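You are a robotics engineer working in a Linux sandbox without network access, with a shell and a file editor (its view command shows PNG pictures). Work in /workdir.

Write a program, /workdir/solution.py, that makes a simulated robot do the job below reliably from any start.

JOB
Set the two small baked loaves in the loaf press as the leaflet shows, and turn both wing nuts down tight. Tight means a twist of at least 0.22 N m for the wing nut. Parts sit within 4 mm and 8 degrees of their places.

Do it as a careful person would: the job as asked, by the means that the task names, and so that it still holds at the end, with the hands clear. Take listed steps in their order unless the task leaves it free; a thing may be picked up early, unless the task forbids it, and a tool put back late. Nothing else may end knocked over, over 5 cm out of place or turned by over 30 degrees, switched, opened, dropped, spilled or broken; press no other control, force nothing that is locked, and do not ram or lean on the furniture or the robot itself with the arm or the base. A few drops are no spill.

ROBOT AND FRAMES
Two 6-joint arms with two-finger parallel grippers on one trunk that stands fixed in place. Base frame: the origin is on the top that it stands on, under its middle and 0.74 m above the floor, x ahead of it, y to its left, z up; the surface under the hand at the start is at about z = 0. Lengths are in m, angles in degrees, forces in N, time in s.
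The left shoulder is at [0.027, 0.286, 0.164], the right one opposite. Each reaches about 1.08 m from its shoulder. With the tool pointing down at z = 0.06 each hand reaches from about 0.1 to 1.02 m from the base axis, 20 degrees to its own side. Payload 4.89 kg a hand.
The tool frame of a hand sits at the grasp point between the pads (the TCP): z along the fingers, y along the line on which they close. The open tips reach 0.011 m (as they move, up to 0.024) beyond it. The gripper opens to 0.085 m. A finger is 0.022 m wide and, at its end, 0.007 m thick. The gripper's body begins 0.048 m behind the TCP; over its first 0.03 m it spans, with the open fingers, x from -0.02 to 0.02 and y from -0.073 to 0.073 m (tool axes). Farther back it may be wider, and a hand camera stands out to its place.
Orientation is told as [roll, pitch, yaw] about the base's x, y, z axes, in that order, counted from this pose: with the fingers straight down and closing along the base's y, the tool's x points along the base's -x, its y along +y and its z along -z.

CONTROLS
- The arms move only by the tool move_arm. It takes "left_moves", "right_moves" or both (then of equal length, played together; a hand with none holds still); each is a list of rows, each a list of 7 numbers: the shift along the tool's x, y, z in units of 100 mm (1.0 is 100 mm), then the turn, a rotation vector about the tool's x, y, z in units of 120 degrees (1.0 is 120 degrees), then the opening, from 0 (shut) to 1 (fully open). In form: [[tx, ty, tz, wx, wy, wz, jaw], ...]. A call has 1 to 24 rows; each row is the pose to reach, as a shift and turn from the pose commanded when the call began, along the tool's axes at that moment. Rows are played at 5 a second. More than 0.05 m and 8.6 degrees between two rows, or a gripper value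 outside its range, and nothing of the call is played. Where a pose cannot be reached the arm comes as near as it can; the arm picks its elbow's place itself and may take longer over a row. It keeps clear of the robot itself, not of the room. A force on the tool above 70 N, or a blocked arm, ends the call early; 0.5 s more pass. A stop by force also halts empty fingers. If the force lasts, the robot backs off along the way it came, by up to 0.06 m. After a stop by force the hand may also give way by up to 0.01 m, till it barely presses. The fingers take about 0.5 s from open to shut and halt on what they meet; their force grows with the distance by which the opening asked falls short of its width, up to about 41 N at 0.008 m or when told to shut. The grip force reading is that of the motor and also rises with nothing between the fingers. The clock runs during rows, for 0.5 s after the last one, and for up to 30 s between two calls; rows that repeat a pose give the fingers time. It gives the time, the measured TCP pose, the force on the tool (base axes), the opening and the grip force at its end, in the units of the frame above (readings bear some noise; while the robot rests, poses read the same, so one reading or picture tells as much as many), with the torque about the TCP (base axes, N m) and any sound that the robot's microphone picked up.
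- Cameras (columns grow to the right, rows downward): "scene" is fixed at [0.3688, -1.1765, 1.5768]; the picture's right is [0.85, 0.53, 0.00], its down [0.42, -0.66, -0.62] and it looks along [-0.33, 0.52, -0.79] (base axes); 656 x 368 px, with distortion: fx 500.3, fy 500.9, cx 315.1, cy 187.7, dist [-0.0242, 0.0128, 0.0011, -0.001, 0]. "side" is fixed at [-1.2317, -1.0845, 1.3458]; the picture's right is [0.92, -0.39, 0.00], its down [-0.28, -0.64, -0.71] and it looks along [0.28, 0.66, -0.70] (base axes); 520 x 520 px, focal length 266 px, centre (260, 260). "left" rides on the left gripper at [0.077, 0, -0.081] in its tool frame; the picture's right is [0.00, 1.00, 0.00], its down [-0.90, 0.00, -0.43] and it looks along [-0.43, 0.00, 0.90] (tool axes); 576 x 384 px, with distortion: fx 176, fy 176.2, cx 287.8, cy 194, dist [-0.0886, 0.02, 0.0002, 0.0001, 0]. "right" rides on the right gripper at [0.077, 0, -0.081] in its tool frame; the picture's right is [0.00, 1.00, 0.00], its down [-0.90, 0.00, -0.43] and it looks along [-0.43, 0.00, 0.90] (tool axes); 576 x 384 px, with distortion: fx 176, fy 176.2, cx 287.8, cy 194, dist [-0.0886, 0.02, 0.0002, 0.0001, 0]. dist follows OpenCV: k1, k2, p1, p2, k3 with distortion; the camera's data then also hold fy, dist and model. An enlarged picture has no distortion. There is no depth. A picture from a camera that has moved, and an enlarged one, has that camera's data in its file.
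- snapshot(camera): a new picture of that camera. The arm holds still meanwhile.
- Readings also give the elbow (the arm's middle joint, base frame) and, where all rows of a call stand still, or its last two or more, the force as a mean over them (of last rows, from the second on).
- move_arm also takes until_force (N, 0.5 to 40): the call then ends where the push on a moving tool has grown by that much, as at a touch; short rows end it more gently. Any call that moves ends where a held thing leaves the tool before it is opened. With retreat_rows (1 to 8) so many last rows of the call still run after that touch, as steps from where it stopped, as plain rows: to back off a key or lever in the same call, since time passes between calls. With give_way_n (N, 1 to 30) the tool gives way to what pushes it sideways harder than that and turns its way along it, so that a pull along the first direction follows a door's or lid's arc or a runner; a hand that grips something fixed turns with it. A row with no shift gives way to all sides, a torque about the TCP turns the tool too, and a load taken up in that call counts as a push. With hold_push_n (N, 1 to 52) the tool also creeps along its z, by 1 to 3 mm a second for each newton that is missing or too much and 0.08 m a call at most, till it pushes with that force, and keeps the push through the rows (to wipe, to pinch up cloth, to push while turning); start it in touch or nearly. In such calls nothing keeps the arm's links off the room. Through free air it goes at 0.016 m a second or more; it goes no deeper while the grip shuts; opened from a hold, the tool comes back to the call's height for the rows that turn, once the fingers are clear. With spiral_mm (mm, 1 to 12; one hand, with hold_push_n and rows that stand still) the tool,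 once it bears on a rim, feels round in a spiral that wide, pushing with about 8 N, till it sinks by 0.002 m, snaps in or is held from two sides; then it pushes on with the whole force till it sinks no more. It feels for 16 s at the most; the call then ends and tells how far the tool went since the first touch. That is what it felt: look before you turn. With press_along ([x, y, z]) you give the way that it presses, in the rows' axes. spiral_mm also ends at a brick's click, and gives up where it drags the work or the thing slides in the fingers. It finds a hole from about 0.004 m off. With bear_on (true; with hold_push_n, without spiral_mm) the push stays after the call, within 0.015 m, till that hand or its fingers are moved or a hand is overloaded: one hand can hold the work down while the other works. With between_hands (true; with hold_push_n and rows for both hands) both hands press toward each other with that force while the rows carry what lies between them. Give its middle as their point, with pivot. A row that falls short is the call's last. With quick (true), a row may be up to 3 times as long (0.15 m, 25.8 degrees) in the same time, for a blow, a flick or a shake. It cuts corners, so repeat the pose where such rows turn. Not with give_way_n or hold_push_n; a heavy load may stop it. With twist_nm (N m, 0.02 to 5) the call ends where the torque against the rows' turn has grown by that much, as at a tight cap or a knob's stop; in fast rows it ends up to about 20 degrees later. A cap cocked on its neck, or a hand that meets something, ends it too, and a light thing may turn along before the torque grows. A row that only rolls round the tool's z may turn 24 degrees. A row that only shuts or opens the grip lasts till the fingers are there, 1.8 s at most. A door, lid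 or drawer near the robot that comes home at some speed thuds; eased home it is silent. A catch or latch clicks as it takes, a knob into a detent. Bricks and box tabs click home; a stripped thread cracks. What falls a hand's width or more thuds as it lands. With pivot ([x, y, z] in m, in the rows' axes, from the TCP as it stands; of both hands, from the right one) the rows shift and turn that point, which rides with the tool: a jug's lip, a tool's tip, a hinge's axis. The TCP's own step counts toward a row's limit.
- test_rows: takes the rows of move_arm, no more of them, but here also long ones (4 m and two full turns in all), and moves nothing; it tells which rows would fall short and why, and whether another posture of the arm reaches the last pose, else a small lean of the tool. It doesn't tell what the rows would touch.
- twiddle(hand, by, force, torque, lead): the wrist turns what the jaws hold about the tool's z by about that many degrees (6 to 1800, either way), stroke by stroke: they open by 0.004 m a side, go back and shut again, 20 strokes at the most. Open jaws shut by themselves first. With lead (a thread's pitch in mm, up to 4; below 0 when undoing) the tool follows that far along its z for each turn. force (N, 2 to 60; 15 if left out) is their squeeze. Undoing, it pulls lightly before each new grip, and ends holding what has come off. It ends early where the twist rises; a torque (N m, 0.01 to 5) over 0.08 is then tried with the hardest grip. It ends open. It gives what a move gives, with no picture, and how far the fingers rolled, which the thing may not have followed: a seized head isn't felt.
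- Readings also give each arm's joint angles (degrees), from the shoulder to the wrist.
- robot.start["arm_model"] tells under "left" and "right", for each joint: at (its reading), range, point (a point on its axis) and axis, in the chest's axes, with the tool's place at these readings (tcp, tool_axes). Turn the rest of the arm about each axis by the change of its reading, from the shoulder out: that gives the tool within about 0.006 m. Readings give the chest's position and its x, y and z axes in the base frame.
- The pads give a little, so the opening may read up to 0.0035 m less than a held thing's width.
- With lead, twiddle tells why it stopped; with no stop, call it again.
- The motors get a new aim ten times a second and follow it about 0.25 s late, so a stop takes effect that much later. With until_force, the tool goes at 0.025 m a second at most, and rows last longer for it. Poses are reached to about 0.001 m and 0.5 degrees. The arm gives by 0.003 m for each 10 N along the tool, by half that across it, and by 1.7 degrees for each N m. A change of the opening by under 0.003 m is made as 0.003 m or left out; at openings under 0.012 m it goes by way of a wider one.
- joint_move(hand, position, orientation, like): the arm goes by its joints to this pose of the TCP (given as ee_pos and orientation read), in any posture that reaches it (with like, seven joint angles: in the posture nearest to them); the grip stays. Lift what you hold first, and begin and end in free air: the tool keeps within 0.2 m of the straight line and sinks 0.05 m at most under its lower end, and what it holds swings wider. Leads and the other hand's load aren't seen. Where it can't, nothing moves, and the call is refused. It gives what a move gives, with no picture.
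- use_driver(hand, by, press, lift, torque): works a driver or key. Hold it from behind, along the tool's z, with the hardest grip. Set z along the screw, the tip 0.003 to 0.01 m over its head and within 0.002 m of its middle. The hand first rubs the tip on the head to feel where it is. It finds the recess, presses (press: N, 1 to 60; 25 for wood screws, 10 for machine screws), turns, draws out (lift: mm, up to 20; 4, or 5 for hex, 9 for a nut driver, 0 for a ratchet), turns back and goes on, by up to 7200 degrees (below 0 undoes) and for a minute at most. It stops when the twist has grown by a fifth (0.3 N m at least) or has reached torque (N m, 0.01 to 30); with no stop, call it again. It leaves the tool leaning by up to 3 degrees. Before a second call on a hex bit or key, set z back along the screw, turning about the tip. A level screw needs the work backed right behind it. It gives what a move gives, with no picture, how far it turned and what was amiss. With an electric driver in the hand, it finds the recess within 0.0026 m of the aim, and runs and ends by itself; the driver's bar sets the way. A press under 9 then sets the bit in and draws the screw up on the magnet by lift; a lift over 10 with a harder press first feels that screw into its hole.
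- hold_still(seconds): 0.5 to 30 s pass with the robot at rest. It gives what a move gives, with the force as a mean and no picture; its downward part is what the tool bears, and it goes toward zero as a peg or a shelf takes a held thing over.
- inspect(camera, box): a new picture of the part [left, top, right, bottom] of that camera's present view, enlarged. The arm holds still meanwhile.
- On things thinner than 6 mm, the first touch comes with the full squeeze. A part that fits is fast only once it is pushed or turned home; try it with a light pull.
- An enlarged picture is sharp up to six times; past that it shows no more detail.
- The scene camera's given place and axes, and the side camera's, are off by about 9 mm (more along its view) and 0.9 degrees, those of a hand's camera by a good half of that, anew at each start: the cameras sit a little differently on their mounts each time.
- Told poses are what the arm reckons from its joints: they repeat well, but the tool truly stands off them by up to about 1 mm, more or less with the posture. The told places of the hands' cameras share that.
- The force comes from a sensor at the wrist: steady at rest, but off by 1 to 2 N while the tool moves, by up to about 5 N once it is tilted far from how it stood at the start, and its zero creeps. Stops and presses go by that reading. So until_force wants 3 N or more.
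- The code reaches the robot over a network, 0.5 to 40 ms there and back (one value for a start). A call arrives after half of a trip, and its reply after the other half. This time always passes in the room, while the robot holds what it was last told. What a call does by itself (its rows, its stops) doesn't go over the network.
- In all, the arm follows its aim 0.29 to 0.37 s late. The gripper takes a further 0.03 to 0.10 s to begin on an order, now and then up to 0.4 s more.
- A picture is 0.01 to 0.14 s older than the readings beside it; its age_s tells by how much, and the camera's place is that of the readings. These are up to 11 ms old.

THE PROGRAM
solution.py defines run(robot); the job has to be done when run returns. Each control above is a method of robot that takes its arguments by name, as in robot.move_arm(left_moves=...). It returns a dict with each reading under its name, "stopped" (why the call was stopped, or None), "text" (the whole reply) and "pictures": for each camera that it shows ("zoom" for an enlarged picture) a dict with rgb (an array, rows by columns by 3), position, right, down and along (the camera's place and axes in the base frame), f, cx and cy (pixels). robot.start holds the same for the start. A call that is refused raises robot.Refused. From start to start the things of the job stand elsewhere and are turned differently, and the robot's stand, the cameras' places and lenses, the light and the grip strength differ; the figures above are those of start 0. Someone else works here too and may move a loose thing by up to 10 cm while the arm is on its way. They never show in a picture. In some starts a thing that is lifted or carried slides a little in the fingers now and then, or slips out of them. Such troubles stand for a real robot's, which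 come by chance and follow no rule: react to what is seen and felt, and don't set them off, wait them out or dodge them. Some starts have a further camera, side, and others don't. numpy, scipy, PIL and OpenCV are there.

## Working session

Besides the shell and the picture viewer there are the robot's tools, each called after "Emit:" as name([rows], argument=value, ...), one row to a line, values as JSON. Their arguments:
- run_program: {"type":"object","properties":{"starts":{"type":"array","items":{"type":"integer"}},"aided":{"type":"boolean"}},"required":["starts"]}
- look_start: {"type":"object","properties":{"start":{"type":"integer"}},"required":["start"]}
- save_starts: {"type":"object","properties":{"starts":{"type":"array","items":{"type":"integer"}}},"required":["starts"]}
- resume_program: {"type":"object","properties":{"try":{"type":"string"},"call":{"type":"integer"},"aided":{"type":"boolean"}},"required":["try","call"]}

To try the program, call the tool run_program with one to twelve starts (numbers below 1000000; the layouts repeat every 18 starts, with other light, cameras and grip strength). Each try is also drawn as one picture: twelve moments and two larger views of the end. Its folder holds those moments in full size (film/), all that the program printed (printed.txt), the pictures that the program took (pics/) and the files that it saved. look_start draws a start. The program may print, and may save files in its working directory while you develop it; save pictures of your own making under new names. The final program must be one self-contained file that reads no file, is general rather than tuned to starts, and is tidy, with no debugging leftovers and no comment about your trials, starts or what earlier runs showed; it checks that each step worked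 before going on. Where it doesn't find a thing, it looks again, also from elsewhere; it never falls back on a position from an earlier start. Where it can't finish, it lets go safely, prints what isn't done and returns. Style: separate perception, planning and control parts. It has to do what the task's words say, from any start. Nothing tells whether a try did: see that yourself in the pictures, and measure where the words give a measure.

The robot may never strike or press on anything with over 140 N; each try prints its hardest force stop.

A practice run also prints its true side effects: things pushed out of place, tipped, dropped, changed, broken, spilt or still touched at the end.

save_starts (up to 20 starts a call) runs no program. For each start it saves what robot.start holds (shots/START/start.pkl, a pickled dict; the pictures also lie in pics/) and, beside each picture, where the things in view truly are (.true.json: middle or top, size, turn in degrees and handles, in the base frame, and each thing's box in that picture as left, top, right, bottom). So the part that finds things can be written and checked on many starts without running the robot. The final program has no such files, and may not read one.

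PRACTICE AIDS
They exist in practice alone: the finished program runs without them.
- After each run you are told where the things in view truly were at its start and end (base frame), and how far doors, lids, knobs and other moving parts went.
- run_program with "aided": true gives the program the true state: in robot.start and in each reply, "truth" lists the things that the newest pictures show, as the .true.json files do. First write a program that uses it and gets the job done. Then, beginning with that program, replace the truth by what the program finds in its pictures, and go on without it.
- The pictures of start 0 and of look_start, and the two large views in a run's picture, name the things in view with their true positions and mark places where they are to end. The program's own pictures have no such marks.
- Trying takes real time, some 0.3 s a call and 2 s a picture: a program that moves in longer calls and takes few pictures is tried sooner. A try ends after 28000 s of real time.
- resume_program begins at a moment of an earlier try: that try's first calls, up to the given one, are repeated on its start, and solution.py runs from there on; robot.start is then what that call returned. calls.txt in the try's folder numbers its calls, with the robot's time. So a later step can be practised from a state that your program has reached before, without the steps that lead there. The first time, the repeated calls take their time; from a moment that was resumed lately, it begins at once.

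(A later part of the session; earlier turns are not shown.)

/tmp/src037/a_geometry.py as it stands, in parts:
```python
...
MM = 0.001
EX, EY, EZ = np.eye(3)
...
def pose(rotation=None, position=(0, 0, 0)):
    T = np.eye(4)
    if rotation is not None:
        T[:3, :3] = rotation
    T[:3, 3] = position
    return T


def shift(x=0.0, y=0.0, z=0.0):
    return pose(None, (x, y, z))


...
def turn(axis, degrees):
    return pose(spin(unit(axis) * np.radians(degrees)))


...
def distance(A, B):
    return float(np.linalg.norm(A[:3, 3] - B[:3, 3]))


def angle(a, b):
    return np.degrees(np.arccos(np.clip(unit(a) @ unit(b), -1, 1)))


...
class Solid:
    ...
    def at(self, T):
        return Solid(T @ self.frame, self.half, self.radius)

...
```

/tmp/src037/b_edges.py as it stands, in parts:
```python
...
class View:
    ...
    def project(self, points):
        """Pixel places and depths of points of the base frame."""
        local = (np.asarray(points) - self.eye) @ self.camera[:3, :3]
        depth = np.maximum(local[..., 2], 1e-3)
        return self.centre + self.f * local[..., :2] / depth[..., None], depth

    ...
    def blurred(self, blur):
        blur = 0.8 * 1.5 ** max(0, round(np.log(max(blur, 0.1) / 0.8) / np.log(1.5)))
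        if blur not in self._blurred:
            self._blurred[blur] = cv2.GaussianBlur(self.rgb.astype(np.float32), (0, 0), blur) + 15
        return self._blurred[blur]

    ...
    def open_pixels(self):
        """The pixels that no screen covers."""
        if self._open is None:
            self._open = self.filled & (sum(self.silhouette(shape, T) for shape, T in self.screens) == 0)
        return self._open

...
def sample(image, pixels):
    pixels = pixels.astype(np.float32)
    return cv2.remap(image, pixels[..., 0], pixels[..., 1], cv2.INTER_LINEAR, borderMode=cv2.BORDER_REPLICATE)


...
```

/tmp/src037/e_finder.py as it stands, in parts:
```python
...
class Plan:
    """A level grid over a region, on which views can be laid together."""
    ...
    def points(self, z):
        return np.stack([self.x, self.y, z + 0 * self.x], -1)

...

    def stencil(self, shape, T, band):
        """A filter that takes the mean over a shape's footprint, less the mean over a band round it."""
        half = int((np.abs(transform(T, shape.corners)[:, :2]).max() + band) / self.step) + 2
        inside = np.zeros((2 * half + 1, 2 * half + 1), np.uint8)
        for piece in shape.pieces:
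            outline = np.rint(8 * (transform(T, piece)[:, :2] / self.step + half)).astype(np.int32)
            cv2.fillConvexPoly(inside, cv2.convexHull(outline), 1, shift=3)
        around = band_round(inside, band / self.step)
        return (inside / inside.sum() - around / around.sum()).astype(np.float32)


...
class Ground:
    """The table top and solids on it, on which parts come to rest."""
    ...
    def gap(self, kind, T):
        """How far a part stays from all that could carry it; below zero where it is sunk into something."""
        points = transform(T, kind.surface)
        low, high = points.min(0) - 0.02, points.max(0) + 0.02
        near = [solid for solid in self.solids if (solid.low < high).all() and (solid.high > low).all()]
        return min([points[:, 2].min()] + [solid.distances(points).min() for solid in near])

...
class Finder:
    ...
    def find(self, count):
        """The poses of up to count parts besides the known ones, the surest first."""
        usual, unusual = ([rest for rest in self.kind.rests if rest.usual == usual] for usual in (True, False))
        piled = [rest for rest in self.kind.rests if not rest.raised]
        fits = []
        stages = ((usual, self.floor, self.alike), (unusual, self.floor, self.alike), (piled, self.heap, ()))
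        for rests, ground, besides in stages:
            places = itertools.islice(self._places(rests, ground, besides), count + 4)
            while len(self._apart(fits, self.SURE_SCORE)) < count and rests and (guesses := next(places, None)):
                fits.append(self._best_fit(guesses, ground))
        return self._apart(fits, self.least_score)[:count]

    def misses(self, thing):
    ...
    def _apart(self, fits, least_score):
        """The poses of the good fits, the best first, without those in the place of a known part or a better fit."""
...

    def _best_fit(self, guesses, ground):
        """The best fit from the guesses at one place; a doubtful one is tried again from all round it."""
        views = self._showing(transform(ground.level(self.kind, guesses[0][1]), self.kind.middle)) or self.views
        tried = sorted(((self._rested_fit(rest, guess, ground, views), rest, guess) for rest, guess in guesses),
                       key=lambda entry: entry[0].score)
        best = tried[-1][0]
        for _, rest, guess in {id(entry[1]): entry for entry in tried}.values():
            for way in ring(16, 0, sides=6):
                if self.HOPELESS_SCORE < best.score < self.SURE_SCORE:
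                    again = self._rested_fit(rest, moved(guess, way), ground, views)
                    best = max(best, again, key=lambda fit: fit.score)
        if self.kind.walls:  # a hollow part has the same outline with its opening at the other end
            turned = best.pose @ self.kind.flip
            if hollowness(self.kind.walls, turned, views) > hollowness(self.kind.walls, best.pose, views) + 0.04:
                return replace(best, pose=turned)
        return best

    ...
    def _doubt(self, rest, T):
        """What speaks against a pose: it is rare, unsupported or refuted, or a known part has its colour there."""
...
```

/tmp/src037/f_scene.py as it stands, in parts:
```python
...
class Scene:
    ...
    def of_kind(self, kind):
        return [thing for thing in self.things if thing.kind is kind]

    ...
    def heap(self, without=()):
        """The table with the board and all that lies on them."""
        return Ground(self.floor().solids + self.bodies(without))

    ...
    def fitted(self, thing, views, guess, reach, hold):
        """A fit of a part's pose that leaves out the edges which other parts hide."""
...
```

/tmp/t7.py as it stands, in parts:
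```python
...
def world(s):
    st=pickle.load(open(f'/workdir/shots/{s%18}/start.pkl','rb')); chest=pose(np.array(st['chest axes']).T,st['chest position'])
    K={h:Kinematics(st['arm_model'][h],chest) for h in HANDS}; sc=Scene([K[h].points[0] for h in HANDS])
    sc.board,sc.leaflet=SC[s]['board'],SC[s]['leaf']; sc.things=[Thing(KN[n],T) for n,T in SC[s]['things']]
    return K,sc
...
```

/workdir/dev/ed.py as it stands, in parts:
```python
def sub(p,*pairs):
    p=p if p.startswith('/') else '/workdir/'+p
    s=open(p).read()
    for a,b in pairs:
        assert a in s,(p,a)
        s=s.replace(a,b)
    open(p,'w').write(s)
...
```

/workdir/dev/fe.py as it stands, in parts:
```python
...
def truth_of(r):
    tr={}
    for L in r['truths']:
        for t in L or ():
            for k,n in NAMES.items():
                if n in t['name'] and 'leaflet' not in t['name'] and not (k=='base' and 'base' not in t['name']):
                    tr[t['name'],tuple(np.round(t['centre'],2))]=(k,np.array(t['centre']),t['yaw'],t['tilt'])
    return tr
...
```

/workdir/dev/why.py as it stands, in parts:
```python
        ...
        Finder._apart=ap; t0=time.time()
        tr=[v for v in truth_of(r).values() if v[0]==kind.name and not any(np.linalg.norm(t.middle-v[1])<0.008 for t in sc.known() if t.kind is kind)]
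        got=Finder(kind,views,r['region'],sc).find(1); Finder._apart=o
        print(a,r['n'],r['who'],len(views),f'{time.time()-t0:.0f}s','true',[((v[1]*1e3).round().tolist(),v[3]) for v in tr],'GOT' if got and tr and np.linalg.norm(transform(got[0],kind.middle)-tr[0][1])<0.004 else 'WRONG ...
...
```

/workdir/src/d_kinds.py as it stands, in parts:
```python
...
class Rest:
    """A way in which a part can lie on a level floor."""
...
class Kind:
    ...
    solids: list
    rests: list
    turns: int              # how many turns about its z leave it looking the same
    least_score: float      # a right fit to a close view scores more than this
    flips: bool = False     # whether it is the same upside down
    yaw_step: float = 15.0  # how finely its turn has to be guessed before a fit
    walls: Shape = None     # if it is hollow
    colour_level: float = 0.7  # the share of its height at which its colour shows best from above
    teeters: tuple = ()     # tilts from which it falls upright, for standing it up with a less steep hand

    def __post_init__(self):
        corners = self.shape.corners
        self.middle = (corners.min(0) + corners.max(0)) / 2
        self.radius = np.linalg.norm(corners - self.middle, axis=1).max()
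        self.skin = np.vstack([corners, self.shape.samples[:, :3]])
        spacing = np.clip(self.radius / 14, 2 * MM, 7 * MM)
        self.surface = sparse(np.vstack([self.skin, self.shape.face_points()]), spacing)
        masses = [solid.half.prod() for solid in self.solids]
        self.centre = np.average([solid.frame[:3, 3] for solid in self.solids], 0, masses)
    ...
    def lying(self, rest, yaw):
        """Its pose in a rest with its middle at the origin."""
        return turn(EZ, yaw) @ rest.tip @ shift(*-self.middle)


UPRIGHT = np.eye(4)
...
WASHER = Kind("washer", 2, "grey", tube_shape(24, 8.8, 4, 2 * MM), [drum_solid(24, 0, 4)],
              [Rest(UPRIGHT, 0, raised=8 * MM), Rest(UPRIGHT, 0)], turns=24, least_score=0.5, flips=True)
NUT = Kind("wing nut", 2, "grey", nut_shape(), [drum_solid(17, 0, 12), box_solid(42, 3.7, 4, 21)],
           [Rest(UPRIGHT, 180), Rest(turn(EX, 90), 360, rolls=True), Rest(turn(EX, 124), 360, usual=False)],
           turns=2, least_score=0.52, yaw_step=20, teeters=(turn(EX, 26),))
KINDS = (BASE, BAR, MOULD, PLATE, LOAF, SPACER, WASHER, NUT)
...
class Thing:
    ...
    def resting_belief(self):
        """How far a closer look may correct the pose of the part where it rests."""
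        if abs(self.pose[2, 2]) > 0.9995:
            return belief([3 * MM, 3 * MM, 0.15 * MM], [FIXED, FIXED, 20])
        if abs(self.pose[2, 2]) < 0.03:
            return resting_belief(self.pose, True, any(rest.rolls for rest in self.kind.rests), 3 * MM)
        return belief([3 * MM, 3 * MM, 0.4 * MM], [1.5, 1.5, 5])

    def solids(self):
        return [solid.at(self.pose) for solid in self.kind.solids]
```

View /tmp/s.png

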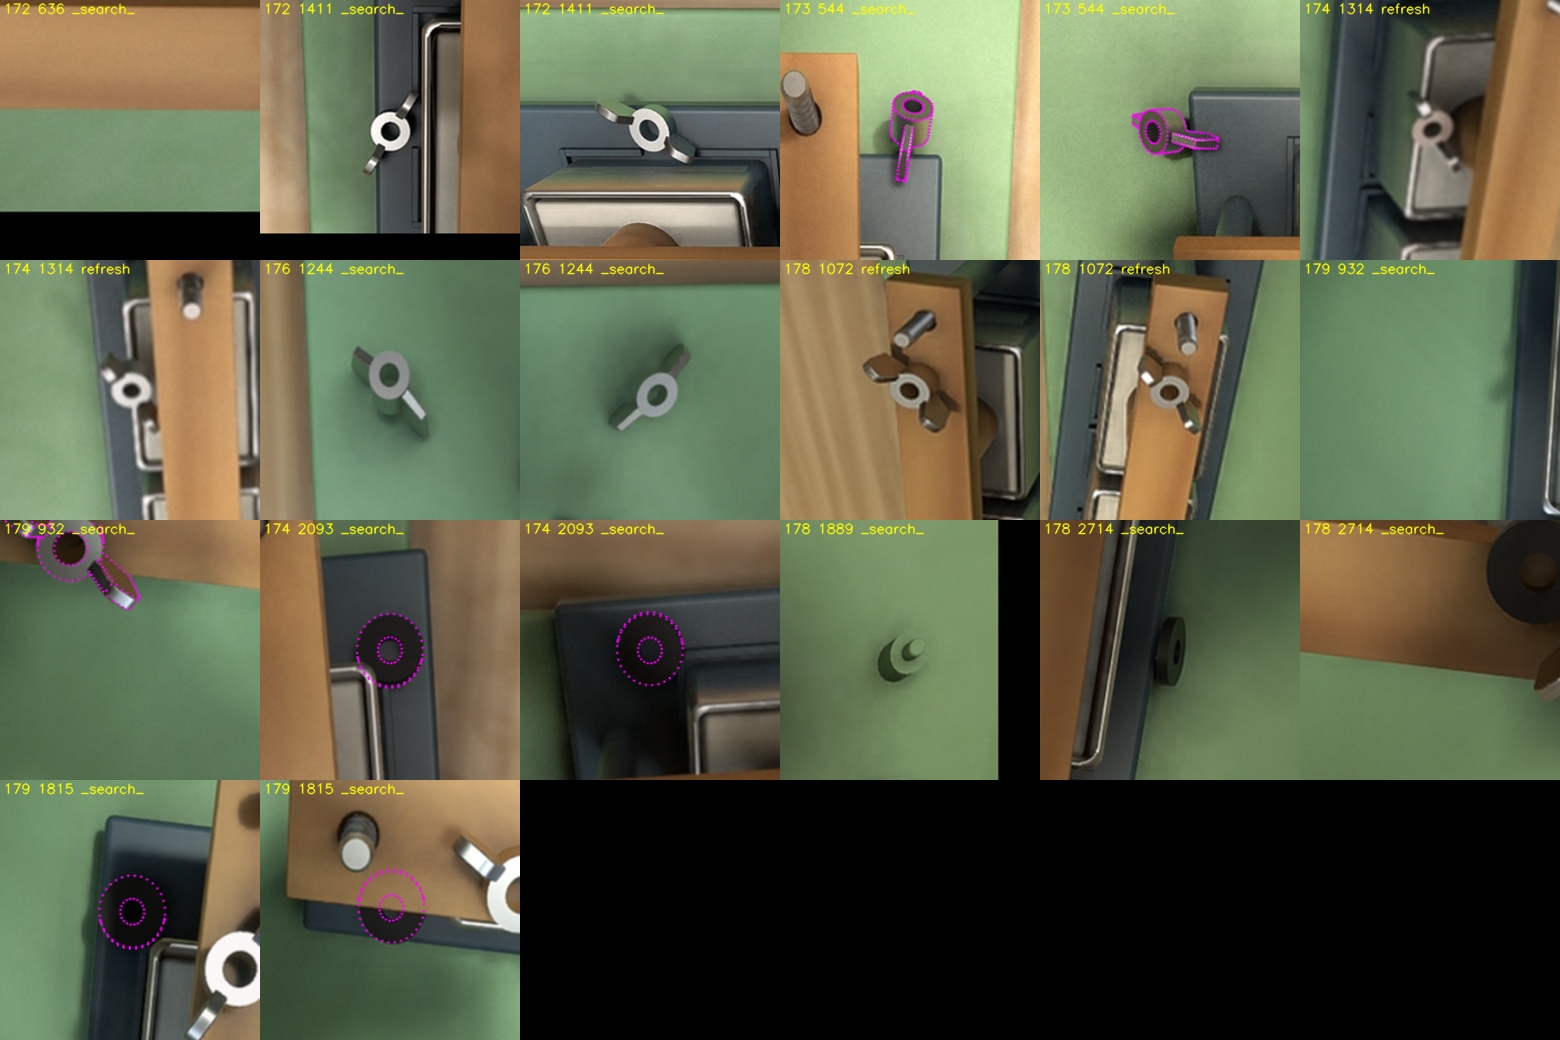

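```bash
cd /workdir && python3 - <<'E'
exec(open('/workdir/dev/ed.py').read())
sub('dev/why.py',("        tr=[v for v in truth_of(r).values()","        r['truths']=r['truths'][-3:]\n        tr=[v for v in truth_of(r).values()"),("        got=Finder","        tr.sort(key=lambda v:np.hypot(v[1][0]-np.mean(r['region'][:2]),v[1][1]-np.mean(r['region'][2:])))\n        got=Finder"))
E
python3 dev/why.py 039_start173:545:nut:1 039_start179:933:nut:1 039_start174:2094:washer:1 039_start179:1816:washer:1 039_start178:1073:nut:1 039_start174:1315:nut:1 2>&1 | sed 's/np.float64//g'; grep -A14 "#1032 DROPPED" runs/039_start178/notes.txt | cut -c1-150;  sed -n 125,152p src/b_edges.py
```

```text
039_start173:545:nut:1 568 _examine 3 37s true [([210.0, -58.0, 31.0], 144)] none
    [((0.31), [244, -29, 151], 152), ((0.25), [204, -40, 41], 0), ((0.16), [151, -111, 17], 77), ((0.16), [151, -111, 17], 77)]
039_start179:933:nut:1 956 _examine 3 56s true [([266.0, -146.0, 137.0], 0)] none
    [((0.28), [224, -103, 41], 0), ((0.23), [270, -148, 135], 89), ((0.22), [216, -161, 40], 86), ((0.21), [283, -185, 39], 89)]
039_start174:2094:washer:1 2117 _examine 3 1s true [([218.0, -144.0, 35.0], 166)] none
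    [((0.22), [228, -121, 120], 58), (0.2, [213, -168, 22], 0), ((0.2), [210, -166, 32], 0), (0.16, [212, -114, 25], 3)]
039_start179:1816:washer:1 1839 _examine 3 1s true [([294.0, -176.0, 35.0], 14)] none
    [((0.42), [294, -175, 32], 0), ((0.25), [294, -181, 14], 0), ((0.24), [267, -148, 129], 0), (0.24, [254, -165, 22], 0)]
039_start178:1073:nut:1 1106 _search_round 2 34s true [([279.0, 142.0, 137.0], 0)] none
    [((0.32), [237, 32, 112], 98), ((0.24), [247, 171, 37], 88), ((0.22), [325, 184, 40], 0), ((0.21), [295, 211, 23], 133)]
039_start174:1315:nut:1 1330 _search_round 2 38s true [([277.0, -88.0, 95.0], 0)] none
    [((0.26), [276, 35, 80], 104), ((0.24), [217, 42, 101], 118), ((0.22), [242, -231, 21], 89), ((0.21), [207, 10, 51], 13)]
 1323 #1032 DROPPED wing nut at [-97.  -2. 175.] now [(array([-56.7, 203.7,   8.7]), 90), (array([-96.3,  -2.5, 125.7]), 0)]
 1323 #1032 >>> Setback: a wing nut was dropped.
 1326 #1035 REFRESH
 1352 #1072   fit misses base 0.60 seen0.37 d [ 0.2  0.  -0.2 -0.  -0.  -0.1] err[-0.2  0.2 -0.4] yaw0.2 tilt0.0/0
 1352 #1072   fit misses washer 0.52 seen1.00 d [-0.2 -0.  -0.1 -0.  -0.  -0. ] err[ 0.   0.6 -0. ] yaw0.0 tilt0.0/0
 1352 #1072   fit misses washer 0.51 seen0.88 d [-0.1  0.4  0.2  0.  -0.   0. ] err[-0.   0.6 -0.4] yaw0.0 tilt0.0/0
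 1352 #1072   fit misses wing nut 0.45 seen1.00 d [-0.2 -0.2 -1.5  5.4  1.4 -0.6] err[ 0.4  2.5 -2.2] yaw-1.0 tilt92.5/90
 1352 #1072   lost ['wing nut']
 1386 #1080   fit measure_base base 0.73 seen0.46 d [ 0.7 -0.1  0.3 -0.   0.  -0.1] err[0.3 0.1 0.2] yaw0.2 tilt0.0/0
 1386 #1081   fit finds_seated wing nut 0.15 seen1.00 d [-1.4  0.8  0.1 -0.   0.   9.5] err[ 6.  28.8 10.2] yaw9.9 tilt0.0/0
 1390 #1089   fit measure_base base 0.68 seen0.36 d [-0.2 -0.1  0.1  0.  -0.  -0.1] err[ 0.1 -0.   0.3] yaw0.1 tilt0.0/0
 1390 #1090   fit finds_seated wing nut 0.15 seen0.97 d [-1.4 -1.2 -0.1 -0.  -0.   1.6] err[ 5.7 26.6 10.2] yaw2.0 tilt0.0/0
 1390 #1090 SEARCH wing nut [279.2 142.2 169.4]
 1398 #1106   fit misses base 0.66 seen0.28 d [0.3 0.3 0.3 0.  0.  0.2] err[0.4 0.3 0.6] yaw0.3 tilt0.0/0
 1398 #1106 REFRESH
        return seen

    def blurred(self, blur):
        blur = 0.8 * 1.5 ** max(0, round(np.log(max(blur, 0.1) / 0.8) / np.log(1.5)))
        if blur not in self._blurred:
            self._blurred[blur] = cv2.GaussianBlur(self.rgb.astype(np.float32), (0, 0), blur) + 15
        return self._blurred[blur]

    def hues(self):
        """Logarithms of red and blue over green, which shadows leave almost alone."""
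        levels = np.log(cv2.GaussianBlur(self.rgb.astype(np.float32), (0, 0), 1.0) + 6)
        return levels[..., ::2] - levels[..., 1:2]

    def material(self, name):
        """How likely each pixel shows the material."""
        if self._materials is None:
            hues, fits = self.hues() - self.green.astype(np.float32), {}
            for key, ends in MATERIALS.items():
                first, last = np.array(ends, np.float32)
                along = np.clip((hues - first) @ (last - first) / ((last - first) ** 2).sum(), 0, 1)
                misses = hues - first - along[..., None] * (last - first)
                fits[key] = np.exp(-(misses ** 2).sum(2) / (2 * HUE_SPREAD ** 2))
            total = sum(fits.values()) - np.minimum(fits["blue"], fits["grey"]) + 1e-4  # glare makes these look alike
            self._materials = {key: fit / total for key, fit in fits.items()}
            self._materials["yellow wood"] = self._materials["wood"] * np.clip((0.05 - hues[..., 1]) / 0.2, 0, 2)
        return self._materials[name]

    def silhouette(self, shape, T, corner=(0, 0), size=None):
```

View /tmp/s.png

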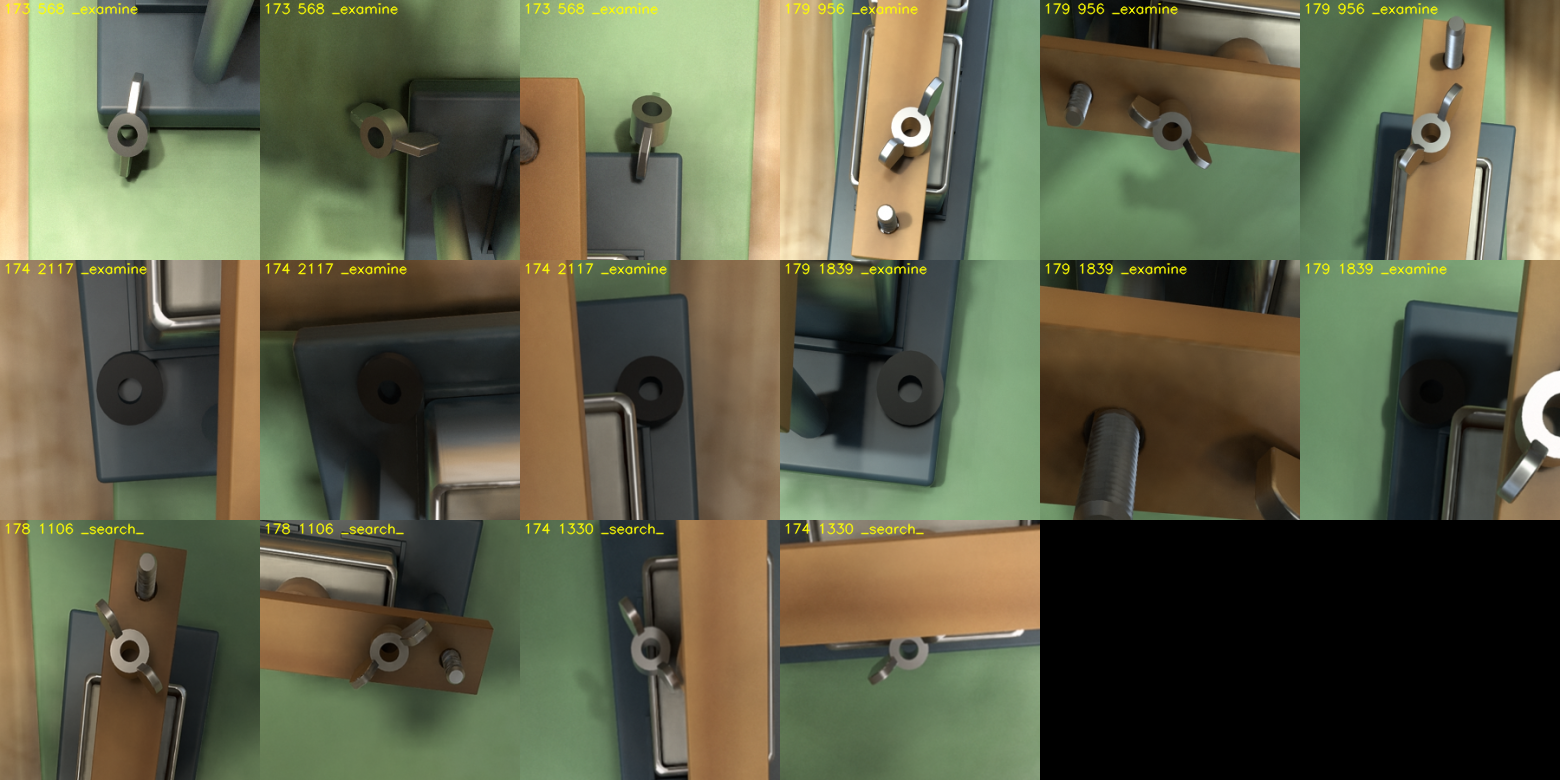

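```bash
cd /workdir && for r in runs/029_* runs/03[03457]_*; do grep -A40 "Setback: a wing nut is not between" $r/notes.txt | grep "SEARCH\|  found\|Setback: a wing nut is not between" | sed 's/  */ /g' | cut -c1-110 | sed "s|^|${r:5} |"; done | grep -v Setback | head -60; sed -n '/def nut_shape/,/^def /p;/def tube_shape/,/^def /p' src/c_shapes.py
```

```text
030_start90  723 #597 SEARCH wing nut [410.7 -5. 23.9]
030_start90  757 #640 found [411.3 -34.1 22.3] err[ 0.3 -0.1 -0.7] yaw0.2 tilt0.1/0
033_start129  686 #566 SEARCH wing nut [490. -36.1 121.2]
033_start129  720 #609 found [491.7 -76.6 20.5] err[-0.3 0.4 0.5] yaw0.7 tilt89.8/90
033_start133  1442 #1226 SEARCH wing nut [298.4 -81.5 148.5]
033_start133  1496 #1266 found [361.4 -71.4 22.3] err[-0.6 0.6 -0.7] yaw0.5 tilt0.0/0
033_start136  764 #658 SEARCH wing nut [409.8 65.4 68.7]
033_start136  922 #760 found [423.3 -48.9 19.8] err[ 0.3 0.1 -0.2] yaw0.3 tilt124.0/124
033_start136  1066 #839 SEARCH wing nut [423.9 -50. 21.2]
033_start136  1120 #879 found [416.4 -49.4 19.8] err[ 0.4 0.6 -0.2] yaw0.2 tilt124.0/124
033_start137  596 #488 SEARCH wing nut [350.8 314.4 25.4]
033_start137  625 #528 found [363.9 327.4 22.7] err[-0.1 0.4 -0.3] yaw-0.5 tilt0.1/0
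034_start139  148 #112 SEARCH wing nut [249.8 344.8 24. ]
034_start139  188 #154 found [268.4 363.2 23.1] err[ 0.4 -0.8 0.1] yaw0.5 tilt0.0/0
034_start139  748 #623 SEARCH wing nut [420.7 4.8 24.5]
034_start139  782 #666 found [421.3 -15.1 22.7] err[ 0.3 -0.1 -0.3] yaw0.6 tilt0.0/0
035_start157  726 #670 SEARCH wing nut [470.7 63.6 39.2]
035_start157  753 #710 found [479.2 62.4 20.2] err[ 0.2 -0.6 0.2] yaw0.2 tilt90.3/90
035_start158  132 #101 SEARCH wing nut [ 280. -104. 116.3]
035_start158  179 #141 found [272.9 -89.3 20. ] err[-0.1 -0.3 -0. ] yaw0.5 tilt123.3/124
035_start158  719 #575 SEARCH wing nut [249.1 146.3 24.1]
035_start158  748 #615 found [272. 146.4 22.6] err[-0. 0.4 -0.4] yaw0.3 tilt0.0/0
035_start158  857 #684 SEARCH wing nut [ 329.1 -134.3 19.4]
035_start158  884 #724 found [ 326.8 -133.5 20.4] err[-0.2 0.5 0.4] yaw0.1 tilt90.7/90
035_start158  1033 #819 SEARCH wing nut [ 368.8 -184.1 24. ]
035_start158  1060 #859 found [ 385.5 -201.5 23.1] err[-0.5 0.5 0.1] yaw-0.6 tilt0.1/0
037_start163  702 #575 SEARCH wing nut [ 300.3 -245.6 26. ]
037_start163  731 #615 found [ 324.8 -253.4 22.7] err[-0.2 -0.4 -0.3] yaw0.1 tilt0.1/0
037_start163  826 #673 SEARCH wing nut [ 370.2 -215.9 25.7]
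037_start163  855 #713 found [ 387.2 -199. 22.4] err[-0.8 0. -0.6] yaw0.5 tilt0.0/0
037_start163  952 #773 SEARCH wing nut [338.5 -3.1 25.1]
037_start163  1009 #813 found [338.5 -2.9 25.3] err[-0.5 0.1 0.3] yaw0.6 tilt90.0/90
037_start163  1042 #816 SEARCH wing nut [338.5 -2.9 25.3]
037_start163  1097 #856 found [338.4 -2.5 24.8] err[-0.6 0.5 -0.2] yaw0.4 tilt89.5/90
037_start163  1188 #898 SEARCH wing nut [338.7 -3.1 25. ]
037_start163  1244 #938 found [338.4 -2.7 25.1] err[-0.6 0.3 0.1] yaw0.6 tilt90.0/90
037_start163  1278 #941 SEARCH wing nut [338.4 -2.7 25.1]
037_start163  1330 #981 found [338.4 -2.7 25.1] err[-0.6 0.3 0.1] yaw0.5 tilt89.5/90
037_start163  1422 #1023 SEARCH wing nut [338.7 -3.2 24.7]
037_start163  1477 #1063 found [338.4 -2.7 25.3] err[-0.6 0.3 0.3] yaw0.5 tilt89.8/90
037_start163  1510 #1065 SEARCH wing nut [338.4 -2.7 25.3]
037_start164  141 #107 SEARCH wing nut [ 319.2 -134.5 25.9]
037_start164  172 #147 found [ 333.9 -149.2 22.6] err[-0.1 -0.2 -0.4] yaw0.2 tilt0.0/0
037_start164  763 #619 SEARCH wing nut [390.2 84.9 24.2]
037_start164  798 #662 found [389.8 64.3 22.5] err[-0.2 0.3 -0.5] yaw-0.5 tilt0.1/0
037_start165  722 #572 SEARCH wing nut [430.3 -75.9 116.2]
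037_start165  785 #615 found [ 400.6 -160. 20. ] err[-0.4 -0. -0. ] yaw-0.3 tilt123.9/124
def tube_shape(diameter, bore, height, spacing):
    shape = Shape(spacing).add_solid(drum(diameter, 0, height))
    return shape.add_loop(ring(bore, height, sides=20), EZ).add_loop(ring(bore, 0, sides=20), -EZ)


def base_shape():
def nut_shape():
    shape = tube_shape(17, 8.7, 12, 1.5 * MM)
    for side in (-1, 1):
        shape.add_solid(MM * np.array([(side * x, y, z) for x, z in WING for y in (-1.85, 1.85)]))
    return shape


@functools.lru_cache(128)
def hand_shape(gap):
```

```bash
cd /workdir && cp -r src /tmp/src039 && cat > /tmp/e.py <<'E'
exec(open('/workdir/dev/ed.py').read())
sub('src/d_kinds.py',
('''    teeters: tuple = ()     # tilts from which it falls upright, for standing it up with a less steep hand
''','''    teeters: tuple = ()     # tilts from which it falls upright, for standing it up with a less steep hand
    rings: tuple = ()       # for a part that may not stand out by its colour: the diameters of its hub and its bore
'''),
('''[Rest(UPRIGHT, 0, raised=8 * MM), Rest(UPRIGHT, 0)], turns=24, least_score=0.5, flips=True)''',
 '''[Rest(UPRIGHT, 0, raised=8 * MM), Rest(UPRIGHT, 0)],
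              turns=24, least_score=0.5, flips=True, rings=(24, 8.8))'''),
('''Rest(turn(EX, 124), 360, usual=False)],
           turns=2, least_score=0.52, yaw_step=20, teeters=(turn(EX, 26),))''',
 '''Rest(turn(EX, 124), 360, usual=False),
            Rest(turn(EX, 180), 180, usual=False)],
           turns=2, least_score=0.52, yaw_step=20, teeters=(turn(EX, 26),), rings=(17, 8.7))'''))
sub('src/e_finder.py',
('''    def stencil(self, shape, T, band):''','''    def roundness(self, views, z, diameters):
        """How well the edges that the views show at a height follow circles round each cell."""
        total, count = np.zeros(self.x.shape, complex), np.zeros(self.x.shape)
        for view in views:
            pixels = view.project(self.points(z))[0]
            shown = sample(view.open_pixels().astype(np.uint8), pixels)
            levels = np.log(sample(view.blurred(0.8), pixels))
            slopes = cv2.Sobel(levels, -1, 1, 0) + 1j * cv2.Sobel(levels, -1, 0, 1)
            total += shown * (slopes ** 2).sum(2) / ((np.abs(slopes) ** 2).sum(2) + 0.15)
            count += shown
        half = int(max(diameters) * MM / 2 / self.step) + 2
        spokes = self.step * np.add.outer(1j * np.arange(-half, half + 1), np.arange(-half, half + 1))
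        rims = [np.clip(1 - np.abs(np.abs(spokes) - diameter * MM / 2) / self.step, 0, 1) for diameter in diameters]
        circles = [rim / rim.sum() * np.exp(-2j * np.angle(spokes)) for rim in rims]
        return np.min([signal.fftconvolve(total / np.maximum(count, 1), circle, "same").real for circle in circles], 0)

    def stencil(self, shape, T, band):'''),
('''        return self._apart(fits, self.least_score)[:count]
''','''        if self.kind.rings and len(self._apart(fits, self.least_score)) < count:
            last_seen = [thing.pose for thing in self.scene.of_kind(self.kind) if thing.lost and thing.pose is not None]
            fits += [self._outline_fit(guesses) for guesses in [[T] for T in last_seen] + self._ring_places(count + 2)]
        return self._apart(fits, self.least_score)[:count]
'''),
('''    def _best_fit(self, guesses, ground):''','''    def _ring_places(self, count):
        """For the places where the circles of the part's hub show best on top of something: guesses of its pose."""
        kind, peaks = self.kind, []
        rests = [rest for rest in kind.rests if rest.tilt % 180 < 1 and not rest.raised]
        tops = [(self.region[::2], self.region[1::2], 0.0)]
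        tops += [(solid.low[:2], solid.high[:2], solid.high[2]) for solid in self.heap.solids]
        for (low, high, z), rest in itertools.product(tops, rests):
            low, high = np.maximum(low, self.region[::2]), np.minimum(high, self.region[1::2])
            if (low < high).all():
                level = Ground([]).level(kind, kind.lying(rest, 0))
                plan = Plan(np.c_[np.subtract(low, kind.radius), np.add(high, kind.radius)].ravel(), 0.8 * MM)
                roundness = plan.roundness(self.views, z + kind.solids[0].at(level).high[2], kind.rings)
                tips = (roundness > self.LEAST_CONTRAST) & (roundness == ndimage.maximum_filter(roundness, 9))
                peaks += [(value, shift(*point), level) for value, point in zip(roundness[tips], plan.points(z)[tips])]
        places = []
        for _, place, level in sorted(peaks, key=lambda peak: -peak[0]):
            new = all(distance(place, guesses[0]) > 5 * MM for guesses in places)
            if len(places) < count and new and abs(self.world.gap(kind, place @ level)) < 3 * MM:
                places.append([place @ turn(EZ, yaw) @ level for yaw in range(0, 1 if kind.is_round else 180, 15)])
        return places

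    def _outline_fit(self, guesses):
        """The best fit from some guesses that goes by edges alone."""
        fits = [self.scene.fitted(Thing(self.kind), self.views, T, 4 * MM, resting_belief(T, level))
                for T in guesses for level in (True, False)]
        fit = max(fits, key=lambda fit: fit.score)
        return replace(fit, score=fit.score * min(1.0, 0.5 + fit.seen) - self._doubt(self.kind.rests[0], fit.pose))

    def _best_fit(self, guesses, ground):'''))
E
python3 /tmp/e.py; head -30 src/a_geometry.py; sed -n '/^class Solid/,$p' src/a_geometry.py src/c_shapes.py | head -50
```

```text
"""Sets two baked loaves in the loaf press as its leaflet shows, and turns both wing nuts down tight.

The leaflet's order: the base, the moulds, the loaves, the pressing plates, the spacers, the bar, the washers
and the wing nuts.

Perception  finds the board and the parts by their colours, and fits their known shapes to the edges in the
            pictures of the hand cameras, which are first calibrated on the bar.
Planning    chooses a hand, a grip and a collision-free route for each part. A part that lies badly is first
            set down in a better way.
Control     moves the arms, looks at each part before it is taken, while it is held and after it is let go,
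            and searches for whatever is not where it should be.
"""
import collections
import functools
import itertools
from dataclasses import dataclass, replace

import cv2
import numpy as np
from scipy import ndimage
from scipy.linalg import block_diag
from scipy.spatial import ConvexHull
from scipy.spatial.transform import Rotation

# ======================================================================================
# Geometry. Poses are 4 x 4 matrices, lengths are in metres and angles in degrees.
# ======================================================================================

MM = 0.001
EX, EY, EZ = np.eye(3)
class Solid:
    """A box with rounded upright edges, for keeping clear of; fully rounded it is a cylinder."""

    def __init__(self, frame, half, radius=0.0):
        self.frame, self.half, self.radius = frame, np.array(half, float), radius
        extent = np.abs(frame[:3, :3]) @ self.half
        self.low, self.high = frame[:3, 3] - extent, frame[:3, 3] + extent

    def at(self, T):
        return Solid(T @ self.frame, self.half, self.radius)

    def distances(self, points):
        x, y, z = (np.abs((points - self.frame[:3, 3]) @ self.frame[:3, :3]) - self.half).T
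        x, y = x + self.radius, y + self.radius
        side = np.hypot(np.maximum(x, 0), np.maximum(y, 0)) + np.minimum(np.maximum(x, y), 0) - self.radius
        return np.hypot(np.maximum(side, 0), np.maximum(z, 0)) + np.minimum(np.maximum(side, z), 0)

    def tops(self, points):
        """The heights at which upright lines through the points leave it, or zero where they miss it."""
        up = self.frame[2, :3] + 1e-9
        middle, reach = (self.frame[:3, 3] - points) @ self.frame[:3, :3] / up, np.abs(self.half / up)
        enter, leave = (middle - reach).max(1), (middle + reach).min(1)
        return np.where(self.distances(points + np.outer(enter + leave, EZ / 2)) < 0, points[:, 2] + leave, 0.0)


# ======================================================================================
# Perception: the shapes of the parts, with their measures in millimetres.
# Each has its origin under its middle and x along its length.
# ======================================================================================

STUD_X, SHOULDER_Z, STUD_TOP_Z = 125, 100, 136.5
SEAT_X, SEAT_Z = 52, 18
RIDGES = [ridge for side, end in itertools.product((-1, 1), repeat=2)  # length, width, bottom, top, x and y
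          for ridge in ((3, 66, 17, 22, side * SEAT_X + end * 48.5, 0),
                        (35, 3, 17, 22, side * SEAT_X + end * 29.5, -31.5),
                        (35, 3, 17, 22, side * SEAT_X + end * 29.5, 31.5))]


def block(length, width, bottom, top, x=0.0, y=0.0, inset=0.0):
    """Corners of a box given in millimetres."""
    dx, dy = length / 2 - inset, width / 2 - inset
    return MM * np.array(list(itertools.product((x - dx, x + dx), (y - dy, y + dy), (bottom + inset, top - inset))))


def ring(diameter, z, x=0.0, sides=32):
    """Points of a level circle given in millimetres."""
    a = np.arange(sides) * 2 * np.pi / sides
    return MM * np.c_[x + diameter / 2 * np.cos(a), diameter / 2 * np.sin(a), np.full(sides, z)]
```

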